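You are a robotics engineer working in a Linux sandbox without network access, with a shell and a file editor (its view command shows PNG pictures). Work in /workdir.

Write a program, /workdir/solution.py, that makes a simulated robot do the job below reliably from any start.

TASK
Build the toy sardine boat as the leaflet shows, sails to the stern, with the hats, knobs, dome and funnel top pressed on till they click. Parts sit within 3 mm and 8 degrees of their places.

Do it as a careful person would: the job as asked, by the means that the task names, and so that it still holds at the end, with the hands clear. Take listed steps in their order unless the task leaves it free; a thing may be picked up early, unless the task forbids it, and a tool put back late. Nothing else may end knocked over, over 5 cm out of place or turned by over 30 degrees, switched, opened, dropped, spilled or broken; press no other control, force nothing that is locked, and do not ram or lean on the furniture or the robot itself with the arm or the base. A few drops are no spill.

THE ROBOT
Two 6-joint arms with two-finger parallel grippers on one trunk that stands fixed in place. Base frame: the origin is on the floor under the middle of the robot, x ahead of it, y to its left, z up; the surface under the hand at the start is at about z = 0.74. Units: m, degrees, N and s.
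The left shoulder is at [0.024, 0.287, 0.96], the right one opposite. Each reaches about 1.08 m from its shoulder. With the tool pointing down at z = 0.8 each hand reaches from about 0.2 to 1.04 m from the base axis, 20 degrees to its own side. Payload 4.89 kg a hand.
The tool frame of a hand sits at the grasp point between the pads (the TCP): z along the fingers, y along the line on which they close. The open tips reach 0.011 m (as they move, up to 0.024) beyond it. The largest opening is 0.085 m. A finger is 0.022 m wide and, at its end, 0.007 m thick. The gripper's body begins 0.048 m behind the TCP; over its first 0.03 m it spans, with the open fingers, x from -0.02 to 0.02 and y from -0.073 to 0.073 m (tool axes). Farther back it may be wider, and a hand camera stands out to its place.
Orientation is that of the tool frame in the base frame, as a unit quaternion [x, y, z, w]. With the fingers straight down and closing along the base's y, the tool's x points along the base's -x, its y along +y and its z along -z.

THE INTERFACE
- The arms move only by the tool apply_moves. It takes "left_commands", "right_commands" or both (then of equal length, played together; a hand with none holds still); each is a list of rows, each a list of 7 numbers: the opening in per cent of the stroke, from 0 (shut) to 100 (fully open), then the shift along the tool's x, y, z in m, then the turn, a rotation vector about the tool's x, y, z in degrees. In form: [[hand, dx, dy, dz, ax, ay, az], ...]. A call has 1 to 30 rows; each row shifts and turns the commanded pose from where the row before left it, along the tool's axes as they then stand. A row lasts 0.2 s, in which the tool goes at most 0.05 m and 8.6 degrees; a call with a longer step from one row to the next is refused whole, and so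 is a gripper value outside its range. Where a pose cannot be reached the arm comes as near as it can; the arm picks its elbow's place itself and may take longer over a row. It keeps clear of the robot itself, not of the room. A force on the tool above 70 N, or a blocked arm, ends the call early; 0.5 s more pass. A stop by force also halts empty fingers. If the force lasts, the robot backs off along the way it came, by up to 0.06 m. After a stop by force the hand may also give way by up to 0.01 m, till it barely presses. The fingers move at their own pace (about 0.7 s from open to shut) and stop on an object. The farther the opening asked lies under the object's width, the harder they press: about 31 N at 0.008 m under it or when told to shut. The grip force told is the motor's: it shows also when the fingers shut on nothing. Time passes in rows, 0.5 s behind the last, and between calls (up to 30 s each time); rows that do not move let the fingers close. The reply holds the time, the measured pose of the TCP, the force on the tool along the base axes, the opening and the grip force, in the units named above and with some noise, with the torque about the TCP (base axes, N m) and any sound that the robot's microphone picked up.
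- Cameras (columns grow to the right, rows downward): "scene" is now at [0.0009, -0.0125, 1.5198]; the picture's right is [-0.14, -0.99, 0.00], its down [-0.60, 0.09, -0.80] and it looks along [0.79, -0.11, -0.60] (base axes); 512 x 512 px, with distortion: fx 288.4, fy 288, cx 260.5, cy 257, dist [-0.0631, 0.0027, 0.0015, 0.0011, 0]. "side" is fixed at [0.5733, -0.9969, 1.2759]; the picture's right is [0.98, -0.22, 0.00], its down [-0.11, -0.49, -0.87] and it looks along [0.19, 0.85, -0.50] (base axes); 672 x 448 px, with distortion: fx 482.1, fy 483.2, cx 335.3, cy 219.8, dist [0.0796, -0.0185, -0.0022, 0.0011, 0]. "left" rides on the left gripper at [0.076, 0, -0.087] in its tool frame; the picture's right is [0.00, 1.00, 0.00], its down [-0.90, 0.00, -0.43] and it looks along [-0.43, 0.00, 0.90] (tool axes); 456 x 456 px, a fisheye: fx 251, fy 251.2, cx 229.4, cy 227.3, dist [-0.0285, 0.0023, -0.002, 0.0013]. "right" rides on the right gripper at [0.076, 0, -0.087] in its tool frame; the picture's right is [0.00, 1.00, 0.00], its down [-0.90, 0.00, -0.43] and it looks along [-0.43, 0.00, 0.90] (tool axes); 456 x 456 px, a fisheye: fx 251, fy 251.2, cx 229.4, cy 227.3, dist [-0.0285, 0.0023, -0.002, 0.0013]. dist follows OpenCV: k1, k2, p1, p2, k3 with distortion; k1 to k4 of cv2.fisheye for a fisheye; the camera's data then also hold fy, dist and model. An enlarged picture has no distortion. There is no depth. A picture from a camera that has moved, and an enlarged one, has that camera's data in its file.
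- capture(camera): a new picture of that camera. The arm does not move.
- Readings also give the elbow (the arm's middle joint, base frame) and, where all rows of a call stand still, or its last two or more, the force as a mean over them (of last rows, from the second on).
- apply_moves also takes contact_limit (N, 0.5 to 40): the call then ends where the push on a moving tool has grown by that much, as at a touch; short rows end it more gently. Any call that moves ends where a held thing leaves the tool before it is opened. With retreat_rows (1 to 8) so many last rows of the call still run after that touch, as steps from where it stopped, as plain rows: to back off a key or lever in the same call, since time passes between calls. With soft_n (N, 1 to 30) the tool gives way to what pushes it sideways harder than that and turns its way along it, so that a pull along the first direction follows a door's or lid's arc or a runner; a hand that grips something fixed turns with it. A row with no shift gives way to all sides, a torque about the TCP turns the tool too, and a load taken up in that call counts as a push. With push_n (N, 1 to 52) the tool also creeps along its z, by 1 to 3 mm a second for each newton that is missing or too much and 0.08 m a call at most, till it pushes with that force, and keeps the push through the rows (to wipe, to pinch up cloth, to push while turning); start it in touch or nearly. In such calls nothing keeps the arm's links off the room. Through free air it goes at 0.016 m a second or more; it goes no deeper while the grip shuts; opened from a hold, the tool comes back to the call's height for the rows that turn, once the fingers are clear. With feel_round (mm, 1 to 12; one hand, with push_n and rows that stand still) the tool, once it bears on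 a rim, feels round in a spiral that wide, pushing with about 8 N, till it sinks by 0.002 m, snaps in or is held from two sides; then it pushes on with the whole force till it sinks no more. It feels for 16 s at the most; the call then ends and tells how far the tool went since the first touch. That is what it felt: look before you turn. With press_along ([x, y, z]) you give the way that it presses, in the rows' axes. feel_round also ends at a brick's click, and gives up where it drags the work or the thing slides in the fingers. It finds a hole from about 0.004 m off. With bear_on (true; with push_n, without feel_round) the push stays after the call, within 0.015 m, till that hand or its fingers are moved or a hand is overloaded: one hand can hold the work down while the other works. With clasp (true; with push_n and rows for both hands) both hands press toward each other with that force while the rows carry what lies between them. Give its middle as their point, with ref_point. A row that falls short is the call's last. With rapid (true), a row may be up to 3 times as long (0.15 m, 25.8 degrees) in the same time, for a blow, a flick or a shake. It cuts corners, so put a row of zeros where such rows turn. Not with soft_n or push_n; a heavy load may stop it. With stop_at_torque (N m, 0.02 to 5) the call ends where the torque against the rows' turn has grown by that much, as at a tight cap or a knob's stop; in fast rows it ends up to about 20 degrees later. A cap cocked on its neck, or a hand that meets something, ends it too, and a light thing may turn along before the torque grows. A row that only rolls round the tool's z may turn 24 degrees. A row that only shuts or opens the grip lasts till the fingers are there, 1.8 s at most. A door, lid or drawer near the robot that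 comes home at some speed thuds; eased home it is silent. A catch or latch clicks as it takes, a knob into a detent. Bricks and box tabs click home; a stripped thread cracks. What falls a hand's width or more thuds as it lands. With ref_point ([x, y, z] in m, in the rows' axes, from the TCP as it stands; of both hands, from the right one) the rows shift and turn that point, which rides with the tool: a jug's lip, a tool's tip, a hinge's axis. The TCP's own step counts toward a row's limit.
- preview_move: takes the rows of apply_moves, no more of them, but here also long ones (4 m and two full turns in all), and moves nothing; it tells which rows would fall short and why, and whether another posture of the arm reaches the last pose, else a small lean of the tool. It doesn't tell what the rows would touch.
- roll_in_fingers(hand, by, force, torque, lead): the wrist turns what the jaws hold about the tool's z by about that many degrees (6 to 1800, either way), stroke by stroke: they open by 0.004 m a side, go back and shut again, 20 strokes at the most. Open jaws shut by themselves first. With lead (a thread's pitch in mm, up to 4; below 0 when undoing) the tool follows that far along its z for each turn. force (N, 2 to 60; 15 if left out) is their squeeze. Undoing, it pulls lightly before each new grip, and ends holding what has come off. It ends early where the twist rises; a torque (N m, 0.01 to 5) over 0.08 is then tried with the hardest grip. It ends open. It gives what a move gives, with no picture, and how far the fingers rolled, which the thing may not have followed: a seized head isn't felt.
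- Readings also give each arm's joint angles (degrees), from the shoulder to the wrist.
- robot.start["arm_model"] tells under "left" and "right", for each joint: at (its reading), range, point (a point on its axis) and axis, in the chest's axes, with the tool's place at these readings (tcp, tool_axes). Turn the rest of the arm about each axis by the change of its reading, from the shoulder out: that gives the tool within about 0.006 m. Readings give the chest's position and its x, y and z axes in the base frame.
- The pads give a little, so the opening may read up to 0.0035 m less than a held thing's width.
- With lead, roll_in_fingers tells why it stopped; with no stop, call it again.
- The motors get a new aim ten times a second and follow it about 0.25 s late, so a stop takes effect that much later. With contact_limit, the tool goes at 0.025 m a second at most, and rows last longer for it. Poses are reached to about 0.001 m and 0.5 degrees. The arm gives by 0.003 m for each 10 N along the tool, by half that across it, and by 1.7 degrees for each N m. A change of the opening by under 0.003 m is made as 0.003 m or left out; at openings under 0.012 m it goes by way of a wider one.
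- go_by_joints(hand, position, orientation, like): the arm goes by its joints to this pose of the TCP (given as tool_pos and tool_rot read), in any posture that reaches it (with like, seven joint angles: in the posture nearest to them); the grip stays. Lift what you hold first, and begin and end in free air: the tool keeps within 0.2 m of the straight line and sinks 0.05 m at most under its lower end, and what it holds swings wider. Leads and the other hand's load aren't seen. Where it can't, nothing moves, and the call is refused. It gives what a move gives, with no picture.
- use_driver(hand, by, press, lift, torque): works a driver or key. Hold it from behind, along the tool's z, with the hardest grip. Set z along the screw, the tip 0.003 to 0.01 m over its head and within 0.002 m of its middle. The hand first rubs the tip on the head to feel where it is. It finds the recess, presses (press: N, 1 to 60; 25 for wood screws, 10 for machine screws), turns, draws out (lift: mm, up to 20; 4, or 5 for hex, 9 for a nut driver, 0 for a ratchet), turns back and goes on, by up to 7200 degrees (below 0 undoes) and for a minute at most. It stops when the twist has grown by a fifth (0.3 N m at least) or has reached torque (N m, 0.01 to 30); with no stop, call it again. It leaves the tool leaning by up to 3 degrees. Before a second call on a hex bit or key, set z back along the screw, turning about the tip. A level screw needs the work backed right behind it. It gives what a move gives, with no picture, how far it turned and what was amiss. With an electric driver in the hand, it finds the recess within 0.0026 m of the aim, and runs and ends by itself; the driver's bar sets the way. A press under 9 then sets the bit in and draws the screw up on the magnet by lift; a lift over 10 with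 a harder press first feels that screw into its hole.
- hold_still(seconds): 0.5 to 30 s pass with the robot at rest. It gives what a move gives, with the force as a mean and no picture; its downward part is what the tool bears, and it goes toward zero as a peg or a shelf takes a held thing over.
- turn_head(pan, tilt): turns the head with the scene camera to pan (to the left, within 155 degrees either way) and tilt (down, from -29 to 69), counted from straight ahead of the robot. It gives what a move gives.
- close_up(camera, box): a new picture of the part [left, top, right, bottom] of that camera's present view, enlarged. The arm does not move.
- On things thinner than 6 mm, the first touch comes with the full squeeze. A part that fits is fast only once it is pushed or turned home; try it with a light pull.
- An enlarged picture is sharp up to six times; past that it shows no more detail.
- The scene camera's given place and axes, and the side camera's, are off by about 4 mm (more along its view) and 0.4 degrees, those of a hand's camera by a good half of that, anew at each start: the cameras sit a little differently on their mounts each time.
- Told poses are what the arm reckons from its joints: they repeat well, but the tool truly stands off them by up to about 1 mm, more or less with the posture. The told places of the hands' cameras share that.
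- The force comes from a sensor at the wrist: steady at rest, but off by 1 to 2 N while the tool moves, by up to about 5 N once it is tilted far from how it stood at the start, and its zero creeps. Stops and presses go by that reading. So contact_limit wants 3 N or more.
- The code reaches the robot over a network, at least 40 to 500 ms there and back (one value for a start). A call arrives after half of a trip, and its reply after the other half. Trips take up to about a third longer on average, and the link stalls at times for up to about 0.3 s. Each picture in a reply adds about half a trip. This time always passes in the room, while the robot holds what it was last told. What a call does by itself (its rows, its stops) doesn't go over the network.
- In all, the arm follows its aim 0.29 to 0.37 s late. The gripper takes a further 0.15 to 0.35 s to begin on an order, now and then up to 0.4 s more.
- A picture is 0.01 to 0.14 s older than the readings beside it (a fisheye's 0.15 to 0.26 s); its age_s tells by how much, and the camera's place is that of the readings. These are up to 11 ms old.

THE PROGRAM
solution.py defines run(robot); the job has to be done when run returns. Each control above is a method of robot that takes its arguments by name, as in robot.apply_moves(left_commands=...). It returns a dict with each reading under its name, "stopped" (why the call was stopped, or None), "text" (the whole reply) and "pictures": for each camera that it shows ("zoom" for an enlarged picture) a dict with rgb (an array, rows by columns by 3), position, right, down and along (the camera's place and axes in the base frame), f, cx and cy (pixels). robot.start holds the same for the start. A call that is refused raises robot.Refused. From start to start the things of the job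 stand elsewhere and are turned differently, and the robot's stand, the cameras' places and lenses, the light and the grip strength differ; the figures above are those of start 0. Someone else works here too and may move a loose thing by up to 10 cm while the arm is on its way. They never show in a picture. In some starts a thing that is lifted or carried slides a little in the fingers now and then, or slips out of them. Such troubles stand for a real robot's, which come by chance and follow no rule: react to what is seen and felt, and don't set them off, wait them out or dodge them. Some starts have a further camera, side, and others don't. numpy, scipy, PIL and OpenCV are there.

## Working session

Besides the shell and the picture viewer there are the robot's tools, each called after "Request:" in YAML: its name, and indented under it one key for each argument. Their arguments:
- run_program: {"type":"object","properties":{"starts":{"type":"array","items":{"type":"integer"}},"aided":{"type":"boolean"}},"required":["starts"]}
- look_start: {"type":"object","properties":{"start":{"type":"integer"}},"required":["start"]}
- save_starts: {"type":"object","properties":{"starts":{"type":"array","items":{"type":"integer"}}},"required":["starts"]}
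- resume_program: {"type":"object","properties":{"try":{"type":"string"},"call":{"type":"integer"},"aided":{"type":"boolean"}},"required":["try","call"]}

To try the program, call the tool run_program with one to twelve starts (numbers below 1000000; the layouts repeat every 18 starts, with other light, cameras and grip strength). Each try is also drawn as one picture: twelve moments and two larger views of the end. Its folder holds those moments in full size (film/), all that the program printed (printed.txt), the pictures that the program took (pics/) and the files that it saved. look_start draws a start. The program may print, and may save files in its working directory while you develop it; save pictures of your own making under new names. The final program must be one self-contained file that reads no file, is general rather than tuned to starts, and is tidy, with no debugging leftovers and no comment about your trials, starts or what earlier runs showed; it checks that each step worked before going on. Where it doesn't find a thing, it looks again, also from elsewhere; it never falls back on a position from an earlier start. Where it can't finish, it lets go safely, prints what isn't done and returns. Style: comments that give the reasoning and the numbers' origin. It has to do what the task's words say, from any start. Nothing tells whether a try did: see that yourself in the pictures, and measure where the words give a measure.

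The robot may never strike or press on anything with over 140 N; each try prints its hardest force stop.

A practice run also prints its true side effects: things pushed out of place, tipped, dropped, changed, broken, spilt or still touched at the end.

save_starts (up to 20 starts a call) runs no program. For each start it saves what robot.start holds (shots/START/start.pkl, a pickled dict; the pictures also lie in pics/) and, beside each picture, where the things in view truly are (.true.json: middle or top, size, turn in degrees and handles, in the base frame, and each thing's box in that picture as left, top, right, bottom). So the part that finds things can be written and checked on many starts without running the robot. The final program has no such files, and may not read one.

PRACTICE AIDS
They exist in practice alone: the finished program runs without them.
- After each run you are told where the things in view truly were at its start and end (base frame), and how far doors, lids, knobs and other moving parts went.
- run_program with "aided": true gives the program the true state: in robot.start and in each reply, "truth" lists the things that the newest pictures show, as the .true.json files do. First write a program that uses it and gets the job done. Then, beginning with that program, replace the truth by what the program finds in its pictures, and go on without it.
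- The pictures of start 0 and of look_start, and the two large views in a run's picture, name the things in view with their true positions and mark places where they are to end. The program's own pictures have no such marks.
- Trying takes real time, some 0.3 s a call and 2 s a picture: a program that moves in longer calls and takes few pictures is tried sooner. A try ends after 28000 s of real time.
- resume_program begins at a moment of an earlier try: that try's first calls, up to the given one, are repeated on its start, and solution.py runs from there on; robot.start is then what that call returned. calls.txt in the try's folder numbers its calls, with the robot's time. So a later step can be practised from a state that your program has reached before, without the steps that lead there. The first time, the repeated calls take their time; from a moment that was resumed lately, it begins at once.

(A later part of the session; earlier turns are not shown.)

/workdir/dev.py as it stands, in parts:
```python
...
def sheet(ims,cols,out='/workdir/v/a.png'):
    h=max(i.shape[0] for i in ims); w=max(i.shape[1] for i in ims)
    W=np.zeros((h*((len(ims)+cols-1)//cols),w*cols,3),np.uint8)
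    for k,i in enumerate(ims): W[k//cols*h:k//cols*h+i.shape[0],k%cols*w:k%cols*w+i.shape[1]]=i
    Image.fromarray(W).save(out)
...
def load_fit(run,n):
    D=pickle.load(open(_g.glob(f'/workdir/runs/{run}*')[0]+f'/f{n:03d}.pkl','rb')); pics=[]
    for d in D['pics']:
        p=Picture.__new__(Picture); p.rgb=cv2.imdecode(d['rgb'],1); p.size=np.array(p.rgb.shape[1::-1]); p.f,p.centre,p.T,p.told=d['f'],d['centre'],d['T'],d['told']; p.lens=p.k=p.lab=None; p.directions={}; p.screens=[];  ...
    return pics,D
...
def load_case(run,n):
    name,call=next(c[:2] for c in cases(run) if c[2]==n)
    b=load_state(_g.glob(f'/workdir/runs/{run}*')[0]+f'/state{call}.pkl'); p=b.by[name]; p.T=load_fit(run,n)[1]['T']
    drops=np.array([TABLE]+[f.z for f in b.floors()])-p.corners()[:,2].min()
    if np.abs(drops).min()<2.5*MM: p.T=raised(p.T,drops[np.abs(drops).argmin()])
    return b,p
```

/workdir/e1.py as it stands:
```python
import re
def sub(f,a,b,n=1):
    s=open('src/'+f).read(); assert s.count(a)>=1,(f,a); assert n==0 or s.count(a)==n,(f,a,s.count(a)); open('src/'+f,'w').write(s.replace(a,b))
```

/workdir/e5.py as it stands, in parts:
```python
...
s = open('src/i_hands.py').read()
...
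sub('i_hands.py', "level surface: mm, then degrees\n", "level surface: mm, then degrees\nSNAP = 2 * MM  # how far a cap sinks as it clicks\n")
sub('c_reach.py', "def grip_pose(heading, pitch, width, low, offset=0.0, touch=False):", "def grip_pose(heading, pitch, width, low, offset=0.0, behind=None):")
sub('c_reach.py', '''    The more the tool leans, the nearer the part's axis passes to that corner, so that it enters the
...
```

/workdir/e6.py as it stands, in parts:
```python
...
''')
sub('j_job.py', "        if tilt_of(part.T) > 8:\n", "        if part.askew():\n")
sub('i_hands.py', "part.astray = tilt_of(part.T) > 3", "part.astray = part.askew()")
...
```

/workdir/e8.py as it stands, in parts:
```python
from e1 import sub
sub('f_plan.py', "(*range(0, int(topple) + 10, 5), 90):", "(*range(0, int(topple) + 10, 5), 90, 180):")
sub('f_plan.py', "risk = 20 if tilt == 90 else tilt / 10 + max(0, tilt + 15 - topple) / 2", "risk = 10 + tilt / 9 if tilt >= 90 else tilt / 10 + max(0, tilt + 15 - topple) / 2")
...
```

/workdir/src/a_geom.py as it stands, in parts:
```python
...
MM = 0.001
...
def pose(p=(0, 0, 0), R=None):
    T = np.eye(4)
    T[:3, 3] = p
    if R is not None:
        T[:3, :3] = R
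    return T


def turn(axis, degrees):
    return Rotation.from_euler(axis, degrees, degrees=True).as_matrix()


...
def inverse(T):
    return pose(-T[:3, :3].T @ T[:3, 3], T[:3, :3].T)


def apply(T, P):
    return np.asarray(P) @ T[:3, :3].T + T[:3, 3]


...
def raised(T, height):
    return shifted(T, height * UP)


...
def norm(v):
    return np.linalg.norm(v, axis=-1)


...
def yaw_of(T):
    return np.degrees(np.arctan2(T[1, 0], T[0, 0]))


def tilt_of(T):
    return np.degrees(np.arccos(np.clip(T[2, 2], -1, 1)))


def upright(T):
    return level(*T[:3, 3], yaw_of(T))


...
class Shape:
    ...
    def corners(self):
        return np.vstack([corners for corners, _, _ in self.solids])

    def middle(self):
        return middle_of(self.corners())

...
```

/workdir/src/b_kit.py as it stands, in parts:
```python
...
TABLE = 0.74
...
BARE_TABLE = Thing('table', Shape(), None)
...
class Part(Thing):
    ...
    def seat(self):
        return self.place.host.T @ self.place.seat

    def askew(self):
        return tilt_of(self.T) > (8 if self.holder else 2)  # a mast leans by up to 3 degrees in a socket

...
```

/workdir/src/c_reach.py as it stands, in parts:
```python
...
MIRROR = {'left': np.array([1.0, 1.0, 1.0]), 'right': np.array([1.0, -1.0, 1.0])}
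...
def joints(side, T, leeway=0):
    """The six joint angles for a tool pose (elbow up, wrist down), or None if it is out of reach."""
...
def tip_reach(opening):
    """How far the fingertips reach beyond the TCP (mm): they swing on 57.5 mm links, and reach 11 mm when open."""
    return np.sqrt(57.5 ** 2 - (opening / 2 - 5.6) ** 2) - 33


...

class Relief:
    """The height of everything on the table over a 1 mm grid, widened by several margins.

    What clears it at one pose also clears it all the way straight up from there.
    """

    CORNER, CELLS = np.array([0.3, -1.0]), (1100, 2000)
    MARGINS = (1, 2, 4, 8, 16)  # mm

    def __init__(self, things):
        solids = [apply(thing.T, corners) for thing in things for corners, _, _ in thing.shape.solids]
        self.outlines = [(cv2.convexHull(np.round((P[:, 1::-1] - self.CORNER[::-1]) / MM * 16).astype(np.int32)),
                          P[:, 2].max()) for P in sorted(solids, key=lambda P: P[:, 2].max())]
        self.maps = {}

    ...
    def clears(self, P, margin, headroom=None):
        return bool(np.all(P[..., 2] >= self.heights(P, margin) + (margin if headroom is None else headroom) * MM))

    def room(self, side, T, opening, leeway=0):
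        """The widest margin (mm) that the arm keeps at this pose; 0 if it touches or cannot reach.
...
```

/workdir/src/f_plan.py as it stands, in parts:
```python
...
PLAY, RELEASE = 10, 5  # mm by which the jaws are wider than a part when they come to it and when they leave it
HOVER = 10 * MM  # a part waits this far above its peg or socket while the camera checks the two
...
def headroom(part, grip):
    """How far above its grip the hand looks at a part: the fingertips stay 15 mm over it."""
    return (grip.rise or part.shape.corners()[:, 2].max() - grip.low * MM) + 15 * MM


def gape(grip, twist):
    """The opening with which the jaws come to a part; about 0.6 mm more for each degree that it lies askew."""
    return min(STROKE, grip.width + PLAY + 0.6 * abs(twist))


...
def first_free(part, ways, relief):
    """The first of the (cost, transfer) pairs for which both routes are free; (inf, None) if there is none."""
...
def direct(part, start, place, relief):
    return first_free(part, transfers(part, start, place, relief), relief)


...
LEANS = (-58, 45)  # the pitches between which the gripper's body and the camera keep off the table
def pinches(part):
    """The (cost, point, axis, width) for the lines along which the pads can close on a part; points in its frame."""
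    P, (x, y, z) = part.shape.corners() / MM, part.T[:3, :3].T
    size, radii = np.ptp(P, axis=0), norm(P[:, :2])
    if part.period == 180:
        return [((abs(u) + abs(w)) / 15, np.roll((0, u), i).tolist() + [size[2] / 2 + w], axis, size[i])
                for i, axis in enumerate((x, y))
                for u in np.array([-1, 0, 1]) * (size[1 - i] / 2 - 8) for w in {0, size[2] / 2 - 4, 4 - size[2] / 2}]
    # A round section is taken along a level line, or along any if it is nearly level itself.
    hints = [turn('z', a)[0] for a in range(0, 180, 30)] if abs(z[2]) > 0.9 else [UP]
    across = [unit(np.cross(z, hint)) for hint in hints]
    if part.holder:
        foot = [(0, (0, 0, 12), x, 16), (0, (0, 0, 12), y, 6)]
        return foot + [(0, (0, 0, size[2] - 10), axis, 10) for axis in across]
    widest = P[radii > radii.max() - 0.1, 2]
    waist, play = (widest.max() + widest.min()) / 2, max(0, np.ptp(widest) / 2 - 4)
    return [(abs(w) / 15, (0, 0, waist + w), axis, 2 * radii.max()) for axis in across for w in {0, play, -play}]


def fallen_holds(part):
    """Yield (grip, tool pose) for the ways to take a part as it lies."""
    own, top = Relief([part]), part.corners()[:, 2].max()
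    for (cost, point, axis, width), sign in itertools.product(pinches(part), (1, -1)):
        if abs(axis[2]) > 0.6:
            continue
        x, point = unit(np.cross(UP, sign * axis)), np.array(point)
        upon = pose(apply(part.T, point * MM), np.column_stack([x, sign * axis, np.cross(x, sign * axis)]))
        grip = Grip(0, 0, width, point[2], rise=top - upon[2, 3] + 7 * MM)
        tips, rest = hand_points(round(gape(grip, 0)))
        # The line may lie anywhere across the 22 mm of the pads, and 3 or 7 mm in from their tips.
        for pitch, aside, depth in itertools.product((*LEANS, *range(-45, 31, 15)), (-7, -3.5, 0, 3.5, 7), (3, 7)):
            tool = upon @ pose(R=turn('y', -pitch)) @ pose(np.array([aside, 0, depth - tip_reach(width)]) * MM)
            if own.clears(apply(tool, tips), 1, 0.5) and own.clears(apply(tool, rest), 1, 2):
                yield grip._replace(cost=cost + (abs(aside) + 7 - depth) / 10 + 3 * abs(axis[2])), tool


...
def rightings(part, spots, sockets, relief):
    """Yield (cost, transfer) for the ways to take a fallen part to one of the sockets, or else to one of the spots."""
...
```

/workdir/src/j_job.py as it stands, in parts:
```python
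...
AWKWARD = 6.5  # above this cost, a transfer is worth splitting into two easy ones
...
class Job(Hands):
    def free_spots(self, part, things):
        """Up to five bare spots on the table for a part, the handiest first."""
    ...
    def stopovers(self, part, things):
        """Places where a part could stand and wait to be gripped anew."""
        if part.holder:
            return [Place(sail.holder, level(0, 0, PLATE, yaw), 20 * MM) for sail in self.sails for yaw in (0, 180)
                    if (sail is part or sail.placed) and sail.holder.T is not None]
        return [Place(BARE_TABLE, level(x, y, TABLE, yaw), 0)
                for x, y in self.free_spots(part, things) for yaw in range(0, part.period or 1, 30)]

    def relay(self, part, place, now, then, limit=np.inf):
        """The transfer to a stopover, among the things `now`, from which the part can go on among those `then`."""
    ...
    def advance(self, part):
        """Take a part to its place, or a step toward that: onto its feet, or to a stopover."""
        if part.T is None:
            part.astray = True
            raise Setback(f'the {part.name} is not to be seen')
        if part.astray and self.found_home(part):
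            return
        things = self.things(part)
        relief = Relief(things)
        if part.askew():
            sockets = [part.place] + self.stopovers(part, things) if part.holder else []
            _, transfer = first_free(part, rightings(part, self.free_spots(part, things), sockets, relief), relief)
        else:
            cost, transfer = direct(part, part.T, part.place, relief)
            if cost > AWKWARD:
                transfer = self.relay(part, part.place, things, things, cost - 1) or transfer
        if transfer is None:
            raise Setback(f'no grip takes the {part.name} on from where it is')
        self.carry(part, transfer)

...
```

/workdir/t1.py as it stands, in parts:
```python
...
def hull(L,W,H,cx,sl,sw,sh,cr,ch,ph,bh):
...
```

```bash
cd /workdir; cat > t11.py <<'E'
from dev import *
lean=lambda T:np.degrees(np.arccos(-T[2,2]))*(1 if T[2,0]<=0 else -1)
run,n=sys.argv[1],int(sys.argv[2])
b,p=load_case(run,n)
print(p.name,p.T, [ (s.holder.name,s.holder.T[:3,3],yaw_of(s.holder.T),s.placed) for s in b.sails], 'hull',b.hull.T[:3,3],yaw_of(b.hull.T))
things=b.things(p); relief=Relief(things)
G=list(fallen_holds(p)); print(len(G),'holds')
sockets=[p.place]+b.stopovers(p,things)
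import collections
for g,tool in G:
    if g.low<20: continue
    hold=inverse(tool)@p.T
    tk=[ (s[0],relief.room(s,tool,gape(g,0)), joints(s,raised(tool,headroom(p,g))) is not None) for s in MIRROR]
    out=[]
    for pl in sockets:
        put=pl.host.T@pl.seat@inverse(hold)
        out.append((round(lean(put)),[ (joints(s,raised(put,pl.depth+HOVER)) is not None)*1 for s in MIRROR],[relief.room(s,put,g.width+RELEASE) for s in MIRROR]))
    print(round(g.cost,1),round(lean(tool)),tk,out)
E
python3 t11.py 024_start222 197
```

```text
mizzen sail [[-0.02 -0.01 -1.    0.75]
 [-1.    0.06  0.02  0.1 ]
 [ 0.06  1.   -0.01  0.75]
 [ 0.    0.    0.    1.  ]] [("mizzen sail's holder", array([0.83, 0.36, 0.74]), np.float64(167.345266932603), False), ("main sail's holder", array([ 0.89, -0.37,  0.74]), np.float64(-157.22496001242632), False)] hull [0.89 0.07 0.78] -90.8636316958647
32 holds
1.1 -30 [('l', 0, True), ('r', 0, True)] [(-121, [0, 0], [0, 0]), (-121, [0, 0], [0, 0]), (-121, [0, 0], [0, 0])]
1.1 -15 [('l', 16, True), ('r', 16, True)] [(-106, [0, 0], [0, 0]), (-106, [0, 0], [0, 0]), (-106, [0, 0], [0, 0])]
0.8 0 [('l', 16, True), ('r', 16, True)] [(-91, [0, 0], [0, 0]), (-91, [0, 0], [0, 0]), (-91, [0, 0], [0, 0])]
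1.1 0 [('l', 16, True), ('r', 16, True)] [(-91, [0, 0], [0, 0]), (-91, [0, 0], [0, 0]), (-91, [0, 0], [0, 0])]
1.1 30 [('l', 0, True), ('r', 0, True)] [(-61, [0, 0], [0, 0]), (-61, [1, 0], [16, 0]), (-61, [1, 0], [16, 0])]
1.1 -30 [('l', 0, True), ('r', 0, True)] [(61, [0, 0], [0, 0]), (61, [1, 0], [16, 0]), (61, [1, 0], [16, 0])]
1.1 0 [('l', 16, True), ('r', 16, True)] [(91, [0, 0], [0, 0]), (91, [0, 0], [0, 0]), (91, [0, 0], [0, 0])]
0.8 0 [('l', 16, True), ('r', 16, True)] [(91, [0, 0], [0, 0]), (91, [0, 0], [0, 0]), (91, [0, 0], [0, 0])]
1.1 15 [('l', 16, True), ('r', 16, True)] [(106, [0, 0], [0, 0]), (106, [0, 0], [0, 0]), (106, [0, 0], [0, 0])]
1.1 30 [('l', 0, False), ('r', 0, True)] [(121, [0, 0], [0, 0]), (121, [0, 0], [0, 0]), (121, [0, 0], [0, 0])]
```

```bash
cd /workdir; cat src/a_geom.py
```

```text
import collections
import copy
import functools
import heapq
import itertools

import cv2
import numpy as np
from scipy import linalg, ndimage
from scipy.spatial import ConvexHull
from scipy.spatial.transform import Rotation

MM = 0.001
UP = np.array([0.0, 0.0, 1.0])


# ---------------------------------------------------------------------------
# Poses (4 x 4 matrices) and cameras
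# ---------------------------------------------------------------------------

def pose(p=(0, 0, 0), R=None):
    T = np.eye(4)
    T[:3, 3] = p
    if R is not None:
        T[:3, :3] = R
    return T


def turn(axis, degrees):
    return Rotation.from_euler(axis, degrees, degrees=True).as_matrix()


def level(x, y, z, yaw=0.0):
    return pose((x, y, z), turn('z', yaw))


def inverse(T):
    return pose(-T[:3, :3].T @ T[:3, 3], T[:3, :3].T)


def apply(T, P):
    return np.asarray(P) @ T[:3, :3].T + T[:3, 3]


def shifted(T, d):
    return pose(T[:3, 3] + d, T[:3, :3])


def raised(T, height):
    return shifted(T, height * UP)


def nudged(T, d, about=None):
    """T shifted by d[:3] and turned by the rotation vector d[3:] (outer axes, about its origin or `about`)."""
    R = cv2.Rodrigues(np.array(d[3:], float))[0]
    about = T[:3, 3] if about is None else about
    return pose(about + R @ (T[:3, 3] - about) + d[:3], R @ T[:3, :3])


def gap(A, B):
    """The nudge that takes A to B."""
    return np.r_[B[:3, 3] - A[:3, 3], Rotation.from_matrix(B[:3, :3] @ A[:3, :3].T).as_rotvec()]


def straight(A, B, step, degrees=7.0):
    """The poses on the straight way from A to B, at most `step` and `degrees` apart."""
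    d = gap(A, B)
    n = int(max(norm(d[:3]) / step, np.degrees(norm(d[3:])) / degrees)) + 1
    return [nudged(A, d * (i + 1) / n) for i in range(n)]


def norm(v):
    return np.linalg.norm(v, axis=-1)


def unit(v):
    return v / (norm(v)[..., None] + 1e-12)


def yaw_of(T):
    return np.degrees(np.arctan2(T[1, 0], T[0, 0]))


def tilt_of(T):
    return np.degrees(np.arccos(np.clip(T[2, 2], -1, 1)))


def upright(T):
    return level(*T[:3, 3], yaw_of(T))


def middle_of(P):
    return (P.min(axis=0) + P.max(axis=0)) / 2


def footing(P):
    """The point under the middle of a set of points, level with the lowest of them."""
    return np.r_[middle_of(P)[:2], P[:, 2].min()]


class Picture:
    """A picture with its lens and the pose T of its camera (x right, y down, z along the view)."""

    def __init__(self, data, correction=None):
        self.rgb = data['rgb']
        self.size = np.array(self.rgb.shape[1::-1])
        self.f = np.array([data['f'], data.get('fy', data['f'])])
        self.centre = np.array([data['cx'], data['cy']])
        self.lens, self.k = data.get('model'), data.get('dist')
        axes = np.column_stack([data['right'], data['down'], data['along']])
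        self.told = pose(data['position'], Rotation.from_matrix(axes).as_matrix())
        self.T = self.told if correction is None else self.told @ correction
        self.screens = []  # (thing, pose) of whatever may stand in the way
        self.lab, self.directions = None, {}

    def bend(self, angle):
        k, a2 = self.k, angle * angle
        return 1 + a2 * (k[0] + a2 * (k[1] + a2 * (k[2] + a2 * k[3])))

    def distort(self, q):
        k, u, v = self.k, q[..., 0], q[..., 1]
        r2 = u * u + v * v
        g = 1 + r2 * (k[0] + r2 * (k[1] + r2 * k[4]))
        return np.stack([u * g + 2 * k[2] * u * v + k[3] * (r2 + 2 * u * u),
                         v * g + k[2] * (r2 + 2 * v * v) + 2 * k[3] * u * v], -1)

    def pixels(self, C):
        """Pixels of points given in the camera's frame."""
        if self.lens == 'fisheye':
            r = norm(C[..., :2]) + 1e-12
            angle = np.arctan2(r, C[..., 2])
            q = C[..., :2] * (angle * self.bend(angle) / r)[..., None]
        else:
            q = C[..., :2] / np.maximum(C[..., 2:], 1e-4)
            if self.lens == 'radial':
                q = self.distort(np.clip(q, -1.6, 1.6))
        return self.centre + self.f * q

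    def project(self, P):
        return self.pixels(apply(inverse(self.T), P))

    def inside(self, uv, margin=0):
        return np.all((uv >= margin) & (uv <= self.size - 1 - margin), axis=-1)

    def scale(self, P):
        """Pixels per metre at the point P."""
        return self.f[0] / norm(P - self.T[:3, 3])

    def box(self, uv, half):
        """A square of pixels round uv, moved inside the picture."""
        middle = np.clip(uv, half, self.size - half)
        return np.round(np.r_[middle - half, middle + half]).astype(int).tolist()


def sample(image, uv):
    """Bilinear samples of an image at an (n, m, 2) array of pixels."""
    return cv2.remap(image, uv.astype(np.float32), None, cv2.INTER_LINEAR, borderMode=cv2.BORDER_REPLICATE)


# ---------------------------------------------------------------------------
# Shapes: convex solids with the edges that show in a picture
# ---------------------------------------------------------------------------

class Shape:
    """A thing's shape, built from measures in mm and kept in m.

    An edge sample is a point, its tangent, the normals of the two faces that
    meet there, whether they meet in a visible crease, and its paint.
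    """

    def __init__(self, spacing=1.0):
        self.spacing = spacing
        self.edges = np.zeros((0, 14))
        self.solids = []

    def add(self, P, tangent, n1, n2, crease, painted):
        columns = [np.broadcast_to(v, P.shape) for v in (P * MM, tangent, n1, n2)]
        flags = np.broadcast_to([crease, painted], (len(P), 2))
        self.edges = np.vstack([self.edges, np.hstack(columns + [flags])])

    def line(self, a, b, n1=UP, n2=UP, crease=True, painted=True):
        a, b = np.array(a, float), np.array(b, float)
        n = max(1, round(norm(b - a) / self.spacing + 0.13))
        self.add(a + np.outer((np.arange(n) + 0.5) / n, b - a), unit(b - a), n1, n2, crease, painted)
        return self

    def solid(self, corners, painted=True):
        hull = ConvexHull(np.array(corners, float) * MM)
        planes = np.unique(np.round(hull.equations, 6), axis=0)
        self.solids.append((hull.points[hull.vertices], planes, painted))
        return hull

    def convex(self, corners, painted=True, creases=True):
        hull = self.solid(corners, painted)
        normals, ridges = hull.equations[:, :3], {}
        for i, around in enumerate(hull.neighbors):
            for j in around[around > i]:
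                if normals[i] @ normals[j] < 0.9999:
                    ridges[tuple(np.intersect1d(hull.simplices[i], hull.simplices[j]))] = i, j
        for (a, b), (i, j) in sorted(ridges.items()):
            self.line(hull.points[a] / MM, hull.points[b] / MM, normals[i], normals[j],
                      creases and normals[i] @ normals[j] < 0.8, painted)
        return self

    def box(self, length, width, bottom, top, at=(0, 0), painted=True):
        return self.convex([(at[0] + i * length / 2, at[1] + j * width / 2, z)
                            for i in (-1, 1) for j in (-1, 1) for z in (bottom, top)], painted)

    def circle(self, radius, z, at=(0, 0), n1=(0, 1), n2=(0, 1), crease=True, painted=True):
        """A level circle; the normals of its faces are given as (outward, upward)."""
        n = max(16, 4 * round(1.6 * radius / self.spacing + 0.13))
        a = np.arange(n) * 2 * np.pi / n
        out = np.column_stack([np.cos(a), np.sin(a), 0 * a])
        self.add(radius * out + (at[0], at[1], z), np.cross(UP, out),
                 n1[0] * out + n1[1] * UP, n2[0] * out + n2[1] * UP, crease, painted)
        return self

    def bore(self, radius):
        """The mouth of a hole in the underside."""
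        return self.circle(radius, 0, n1=(0, -1), n2=(0, -1))

    def rectangle(self, length, width, z, at=(0, 0)):
        ring = [(at[0] + i * length / 2, at[1] + j * width / 2, z) for i, j in ((-1, -1), (1, -1), (1, 1), (-1, 1))]
        for a, b in zip(ring, ring[1:] + ring[:1]):
            self.line(a, b)
        return self

    def lathe(self, profile, at=(0, 0), painted=True):
        """A convex turned piece from its (radius, height) profile, bottom to top."""
        profile = np.array(profile, float)
        steps = np.diff(profile, axis=0)
        faces = [np.array([0, -1.0]), *unit(steps[:, ::-1] * (1, -1)), np.array([0, 1.0])]
        for (r, z), n1, n2 in zip(profile, faces, faces[1:]):
            self.circle(r, z, at, n1, n2, n1 @ n2 < 0.6, painted)

        def around(count, phase=0.0):
            a = (np.arange(count) + phase) * 2 * np.pi / count
            return np.column_stack([np.cos(a), np.sin(a), 0 * a])

        out, before, after = around(32), around(32, -0.5), around(32, 0.5)
        for start, step, face in zip(profile, steps, faces[1:]):
            n = max(1, round(norm(step) / self.spacing + 0.13))
            for r, z in start + np.outer((np.arange(n) + 0.5) / n, step):
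                self.add(r * out + (at[0], at[1], z), unit(step[0] * out + step[1] * UP),
                         face[0] * before + face[1] * UP, face[0] * after + face[1] * UP, False, painted)
        self.solid(np.vstack([r * around(16) + (at[0], at[1], z) for r, z in profile]), painted)
        return self

    def carrying(self, riders):
        """This shape with others on it; riders are (shape, pose in this frame, whether its edges can be trusted)."""
        whole = copy.copy(self)
        for shape, T, trusted in riders:
            whole.solids = whole.solids + [(apply(T, P), planes @ inverse(T), False) for P, planes, _ in shape.solids]
            if trusted:
                E = shape.edges[::2]
                turned = (E[:, 3:12].reshape(-1, 3) @ T[:3, :3].T).reshape(-1, 9)
                whole.edges = np.vstack([whole.edges, np.hstack([apply(T, E[:, :3]), turned, E[:, 12:]])])
        return whole

    def corners(self):
        return np.vstack([corners for corners, _, _ in self.solids])

    def middle(self):
        return middle_of(self.corners())

    def size(self):
        return norm(np.ptp(self.corners(), axis=0))

    def hides(self, P, eye, grown):
        """Which of the points this shape, grown by that much, hides from the eye (all in its own frame)."""
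        hidden = np.zeros(len(P), bool)
        sight = unit(P - eye)
        for corners, planes, _ in self.solids:
            middle = corners.mean(axis=0)
            if norm(np.cross(sight, middle - eye)).min(initial=1) > norm(corners - middle).max() + 2 * abs(grown):
                continue
            height = P @ planes[:, :3].T + planes[:, 3] - grown
            rise = (eye - P) @ planes[:, :3].T
            t = -height / np.where(np.abs(rise) < 1e-12, 1e-12, rise)
            enter = np.where(rise < 0, t, 0).max(axis=1)
            leave = np.where(rise >= 0, t, 1).min(axis=1)
            hidden |= np.maximum(enter, 0) < np.minimum(leave, 1)
        return hidden

    def shown(self, eye):
        """The indices of the edge samples seen from the eye, and which of them lie on an outline."""
        E = self.edges
        view = eye - E[:, :3]
        front1, front2 = np.sum(E[:, 6:9] * view, 1) > 0, np.sum(E[:, 9:12] * view, 1) > 0
        index = np.flatnonzero((front1 != front2) | (front1 & front2 & (E[:, 12] > 0)))
        index = index[~self.hides(E[index, :3], eye, -0.15 * MM)]
        return index, (front1 != front2)[index]
```

```bash
cd /workdir; cp -r src src_old24; cat > e9.py <<'E'
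from e1 import sub
sub('f_plan.py','''    widest = P[radii > radii.max() - 0.1, 2]
    waist, play = (widest.max() + widest.min()) / 2, max(0, np.ptp(widest) / 2 - 4)
    return [(abs(w) / 15, (0, 0, waist + w), axis, 2 * radii.max()) for axis in across for w in {0, play, -play}]
''','''    lines = []
    for piece in (corners / MM for corners, _, _ in part.shape.solids):
        radius = norm(piece[:, :2]).max()
        widest = piece[norm(piece[:, :2]) > radius - 0.1, 2]
        waist, play = (widest.max() + widest.min()) / 2, max(0, np.ptp(widest) / 2 - 3)
        lines += [(abs(w) / 15 + (size[0] / 2 - radius) / 3, (0, 0, waist + w), axis, 2 * radius)
                  for axis in across for w in {0, play, -play} if radius > 5]
    return lines
''')
sub('f_plan.py','''    P, (x, y, z) = part.shape.corners() / MM, part.T[:3, :3].T
    size, radii = np.ptp(P, axis=0), norm(P[:, :2])
''','''    size, (x, y, z) = np.ptp(part.shape.corners(), axis=0) / MM, part.T[:3, :3].T
''')
sub('f_plan.py','''        # The line may lie anywhere across the 22 mm of the pads, and 3 or 7 mm in from their tips.
        for pitch, aside, depth in itertools.product((*LEANS, *range(-45, 31, 15)), (-7, -3.5, 0, 3.5, 7), (3, 7)):
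            tool = upon @ pose(R=turn('y', -pitch)) @ pose(np.array([aside, 0, depth - tip_reach(width)]) * MM)
            if own.clears(apply(tool, tips), 1, 0.5) and own.clears(apply(tool, rest), 1, 2):
                yield grip._replace(cost=cost + (abs(aside) + 7 - depth) / 10 + 3 * abs(axis[2])), tool
''','''        for pitch in (*LEANS, *range(-45, 31, 15)):
            # The line may lie anywhere across the 22 mm of the pads, 3 or 7 mm in from their tips,
            # or, on a thin part, just 3.5 mm above their lowest corner.
            corner = turn('y', pitch)[::2, 2] * 3.5 - (11 * np.sign(pitch), 0)
            for aside, depth in (*itertools.product((-7, -3.5, 0, 3.5, 7), (3, 7)), corner):
                tool = upon @ pose(R=turn('y', -pitch)) @ pose(np.array([aside, 0, depth - tip_reach(width)]) * MM)
                if own.clears(apply(tool, tips), 1, 0.5) and own.clears(apply(tool, rest), 1, 2):
                    yield grip._replace(cost=cost + (abs(aside) + 7 - depth) / 10 + 3 * abs(axis[2])), tool
''')
sub('c_reach.py','''class Relief:''','''def terraces(P):
    """Cut the convex solid with these corners into level slices 3 mm thick; each takes in what overhangs it."""
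    for low in np.arange(P[:, 2].min(), P[:, 2].max(), 3 * MM):
        above, below = P[P[:, 2] >= low, None], P[P[:, 2] < low]
        cuts = above + (below - above) * (above[..., 2:] - low) / (above[..., 2:] - below[:, 2:])
        yield np.minimum(np.vstack([above[:, 0], cuts.reshape(-1, 3)]), (np.inf, np.inf, low + 3 * MM))


class Relief:''')
sub('c_reach.py','''        solids = [apply(thing.T, corners) for thing in things for corners, _, _ in thing.shape.solids]
''','''        solids = [P for thing in things for corners, _, _ in thing.shape.solids
                  for P in (terraces(apply(thing.T, corners)) if tilt_of(thing.T) > 8 else [apply(thing.T, corners)])]
''')
sub('j_job.py','''        relief = Relief(things)
        if part.askew():
            sockets = [part.place] + self.stopovers(part, things) if part.holder else []
            _, transfer = first_free(part, rightings(part, self.free_spots(part, things), sockets, relief), relief)
        else:
            cost, transfer = direct(part, part.T, part.place, relief)
            if cost > AWKWARD:
                transfer = self.relay(part, part.place, things, things, cost - 1) or transfer
        if transfer is None:
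''','''        relief, transfer = Relief(things), None
        if not part.askew():
            cost, transfer = direct(part, part.T, part.place, relief)
            if cost > AWKWARD:
                transfer = self.relay(part, part.place, things, things, cost - 1) or transfer
        if transfer is None:
            sockets = [part.place] + self.stopovers(part, things) if part.holder else []
            _, transfer = first_free(part, rightings(part, self.free_spots(part, things), sockets, relief), relief)
        if transfer is None:
''')
E
python3 e9.py; cat > t12.py <<'E'
from dev import *
lean=lambda T:np.degrees(np.arccos(-T[2,2]))*(1 if T[2,0]<=0 else -1)
for a in sys.argv[1:]:
    run,n=a.split(':'); b,p=load_case(run if '_' in run else '024_start'+run,int(n))
    print('==',a,p.name,apply(p.T,p.shape.middle()),round(tilt_of(p.T)))
    def carry(p,x):
        p.T=x.place.host.T@x.place.seat; p.placed=x.place is p.place; tl=tilt_of(p.T)
        print(f'  {x.side} c{x.grip.cost:.1f} w{x.grip.width:.0f} z{x.grip.low:.0f} [{lean(x.pick):.0f}>{lean(x.put):.0f} t{tl:.0f} dz{(x.put@x.hold)[2,3]*1e3-p.T[2,3]*1e3:.0f}{" ok" if p.placed else ""}]',x.place.host.name,p.T[:3,3], round(time.time()-t))
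        if tl<60: p.T=upright(p.T); p.T[2,3]=TABLE if x.place.host is BARE_TABLE else p.T[2,3]
    b.carry=carry; t=time.time()
    try:
        for k in range(4):
            if not p.placed: b.advance(p)
    except Setback as e: print('  FAIL',e,round(time.time()-t))
E
python3 t12.py 222:197 222:173 223:175 223:188 219:176 221:70 222:130 223:115 223:137
```

```text
== 222:197 mizzen sail [0.68 0.12 0.74] 91
  left c1.3 w10 z127 [45>-46 t0 dz0] mizzen sail's holder [0.83 0.36 0.75] 1
  left c0.0 w10 z105 [15>15 t0 dz0 ok] hull [0.9  0.25 0.78] 2
== 222:173 mizzen sail [0.89 0.39 0.75] 98
  left c1.1 w10 z127 [30>-68 t0 dz0] mizzen sail's holder [0.83 0.36 0.75] 1
  left c0.0 w10 z105 [15>15 t0 dz0 ok] hull [0.9  0.25 0.78] 1
== 223:175 main sail [ 1.07 -0.33  0.74] 90
  right c0.8 w16 z12 [-15>-15 t90 dz0] table [ 0.77 -0.07  0.75] 1
  left c0.4 w16 z12 [0>0 t90 dz0] table [0.77 0.27 0.75] 2
  left c0.3 w16 z12 [0>0 t90 dz0] table [0.77 0.27 0.75] 2
  left c0.3 w16 z12 [0>0 t90 dz0] table [0.77 0.27 0.75] 3
== 223:188 main sail [ 0.68 -0.12  0.75] 91
  left c0.9 w16 z12 [10>-1 t90 dz0] table [0.77 0.27 0.75] 1
  left c0.3 w16 z12 [0>0 t90 dz0] table [0.77 0.27 0.75] 2
  left c0.3 w16 z12 [0>0 t90 dz0] table [0.77 0.27 0.75] 2
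  left c0.3 w16 z12 [0>0 t90 dz0] table [0.77 0.27 0.75] 3
== 219:176 main sail [ 0.98 -0.07  0.77] 108
  FAIL no grip takes the main sail on from where it is 0
== 221:70 green lamp [0.86 0.04 0.75] 0
  left c1.4 w16 z12 [15>15 t0 dz0] table [0.68 0.02 0.74] 3
  right c0.0 w16 z4 [0>0 t0 dz0 ok] hull [ 0.89 -0.05  0.78] 4
== 222:130 red hat [0.94 0.15 0.79] 0
  FAIL no grip takes the red hat on from where it is 6
== 223:115 skipper [0.98 0.02 0.8 ] 63
  FAIL no grip takes the skipper on from where it is 1
== 223:137 mizzen sail [ 1.12 -0.06  0.77] 92
  FAIL no grip takes the mizzen sail on from where it is 0
```

```bash
cd /workdir; python3 t11.py 024_start223 188; cat > t13.py <<'E'
from dev import *
ims=[]
for run,n in (('219',176),('222',130),('223',115),('223',137)):
    pics,D=load_fit('024_start'+run,n)
    for p in pics: ims.append(cv2.resize(p.rgb,(330,330),interpolation=cv2.INTER_AREA))
    while len(ims)%3: ims.append(ims[-1]*0)
sheet(ims,3)
E
python3 t13.py
```

```text
Traceback (most recent call last):
  File "/workdir/t11.py", line 5, in <module>
    print(p.name,p.T, [ (s.holder.name,s.holder.T[:3,3],yaw_of(s.holder.T),s.placed) for s in b.sails], 'hull',b.hull.T[:3,3],yaw_of(b.hull.T))
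                                       ~~~~~~~~~~^^^^^^
TypeError: 'NoneType' object is not subscriptable
```

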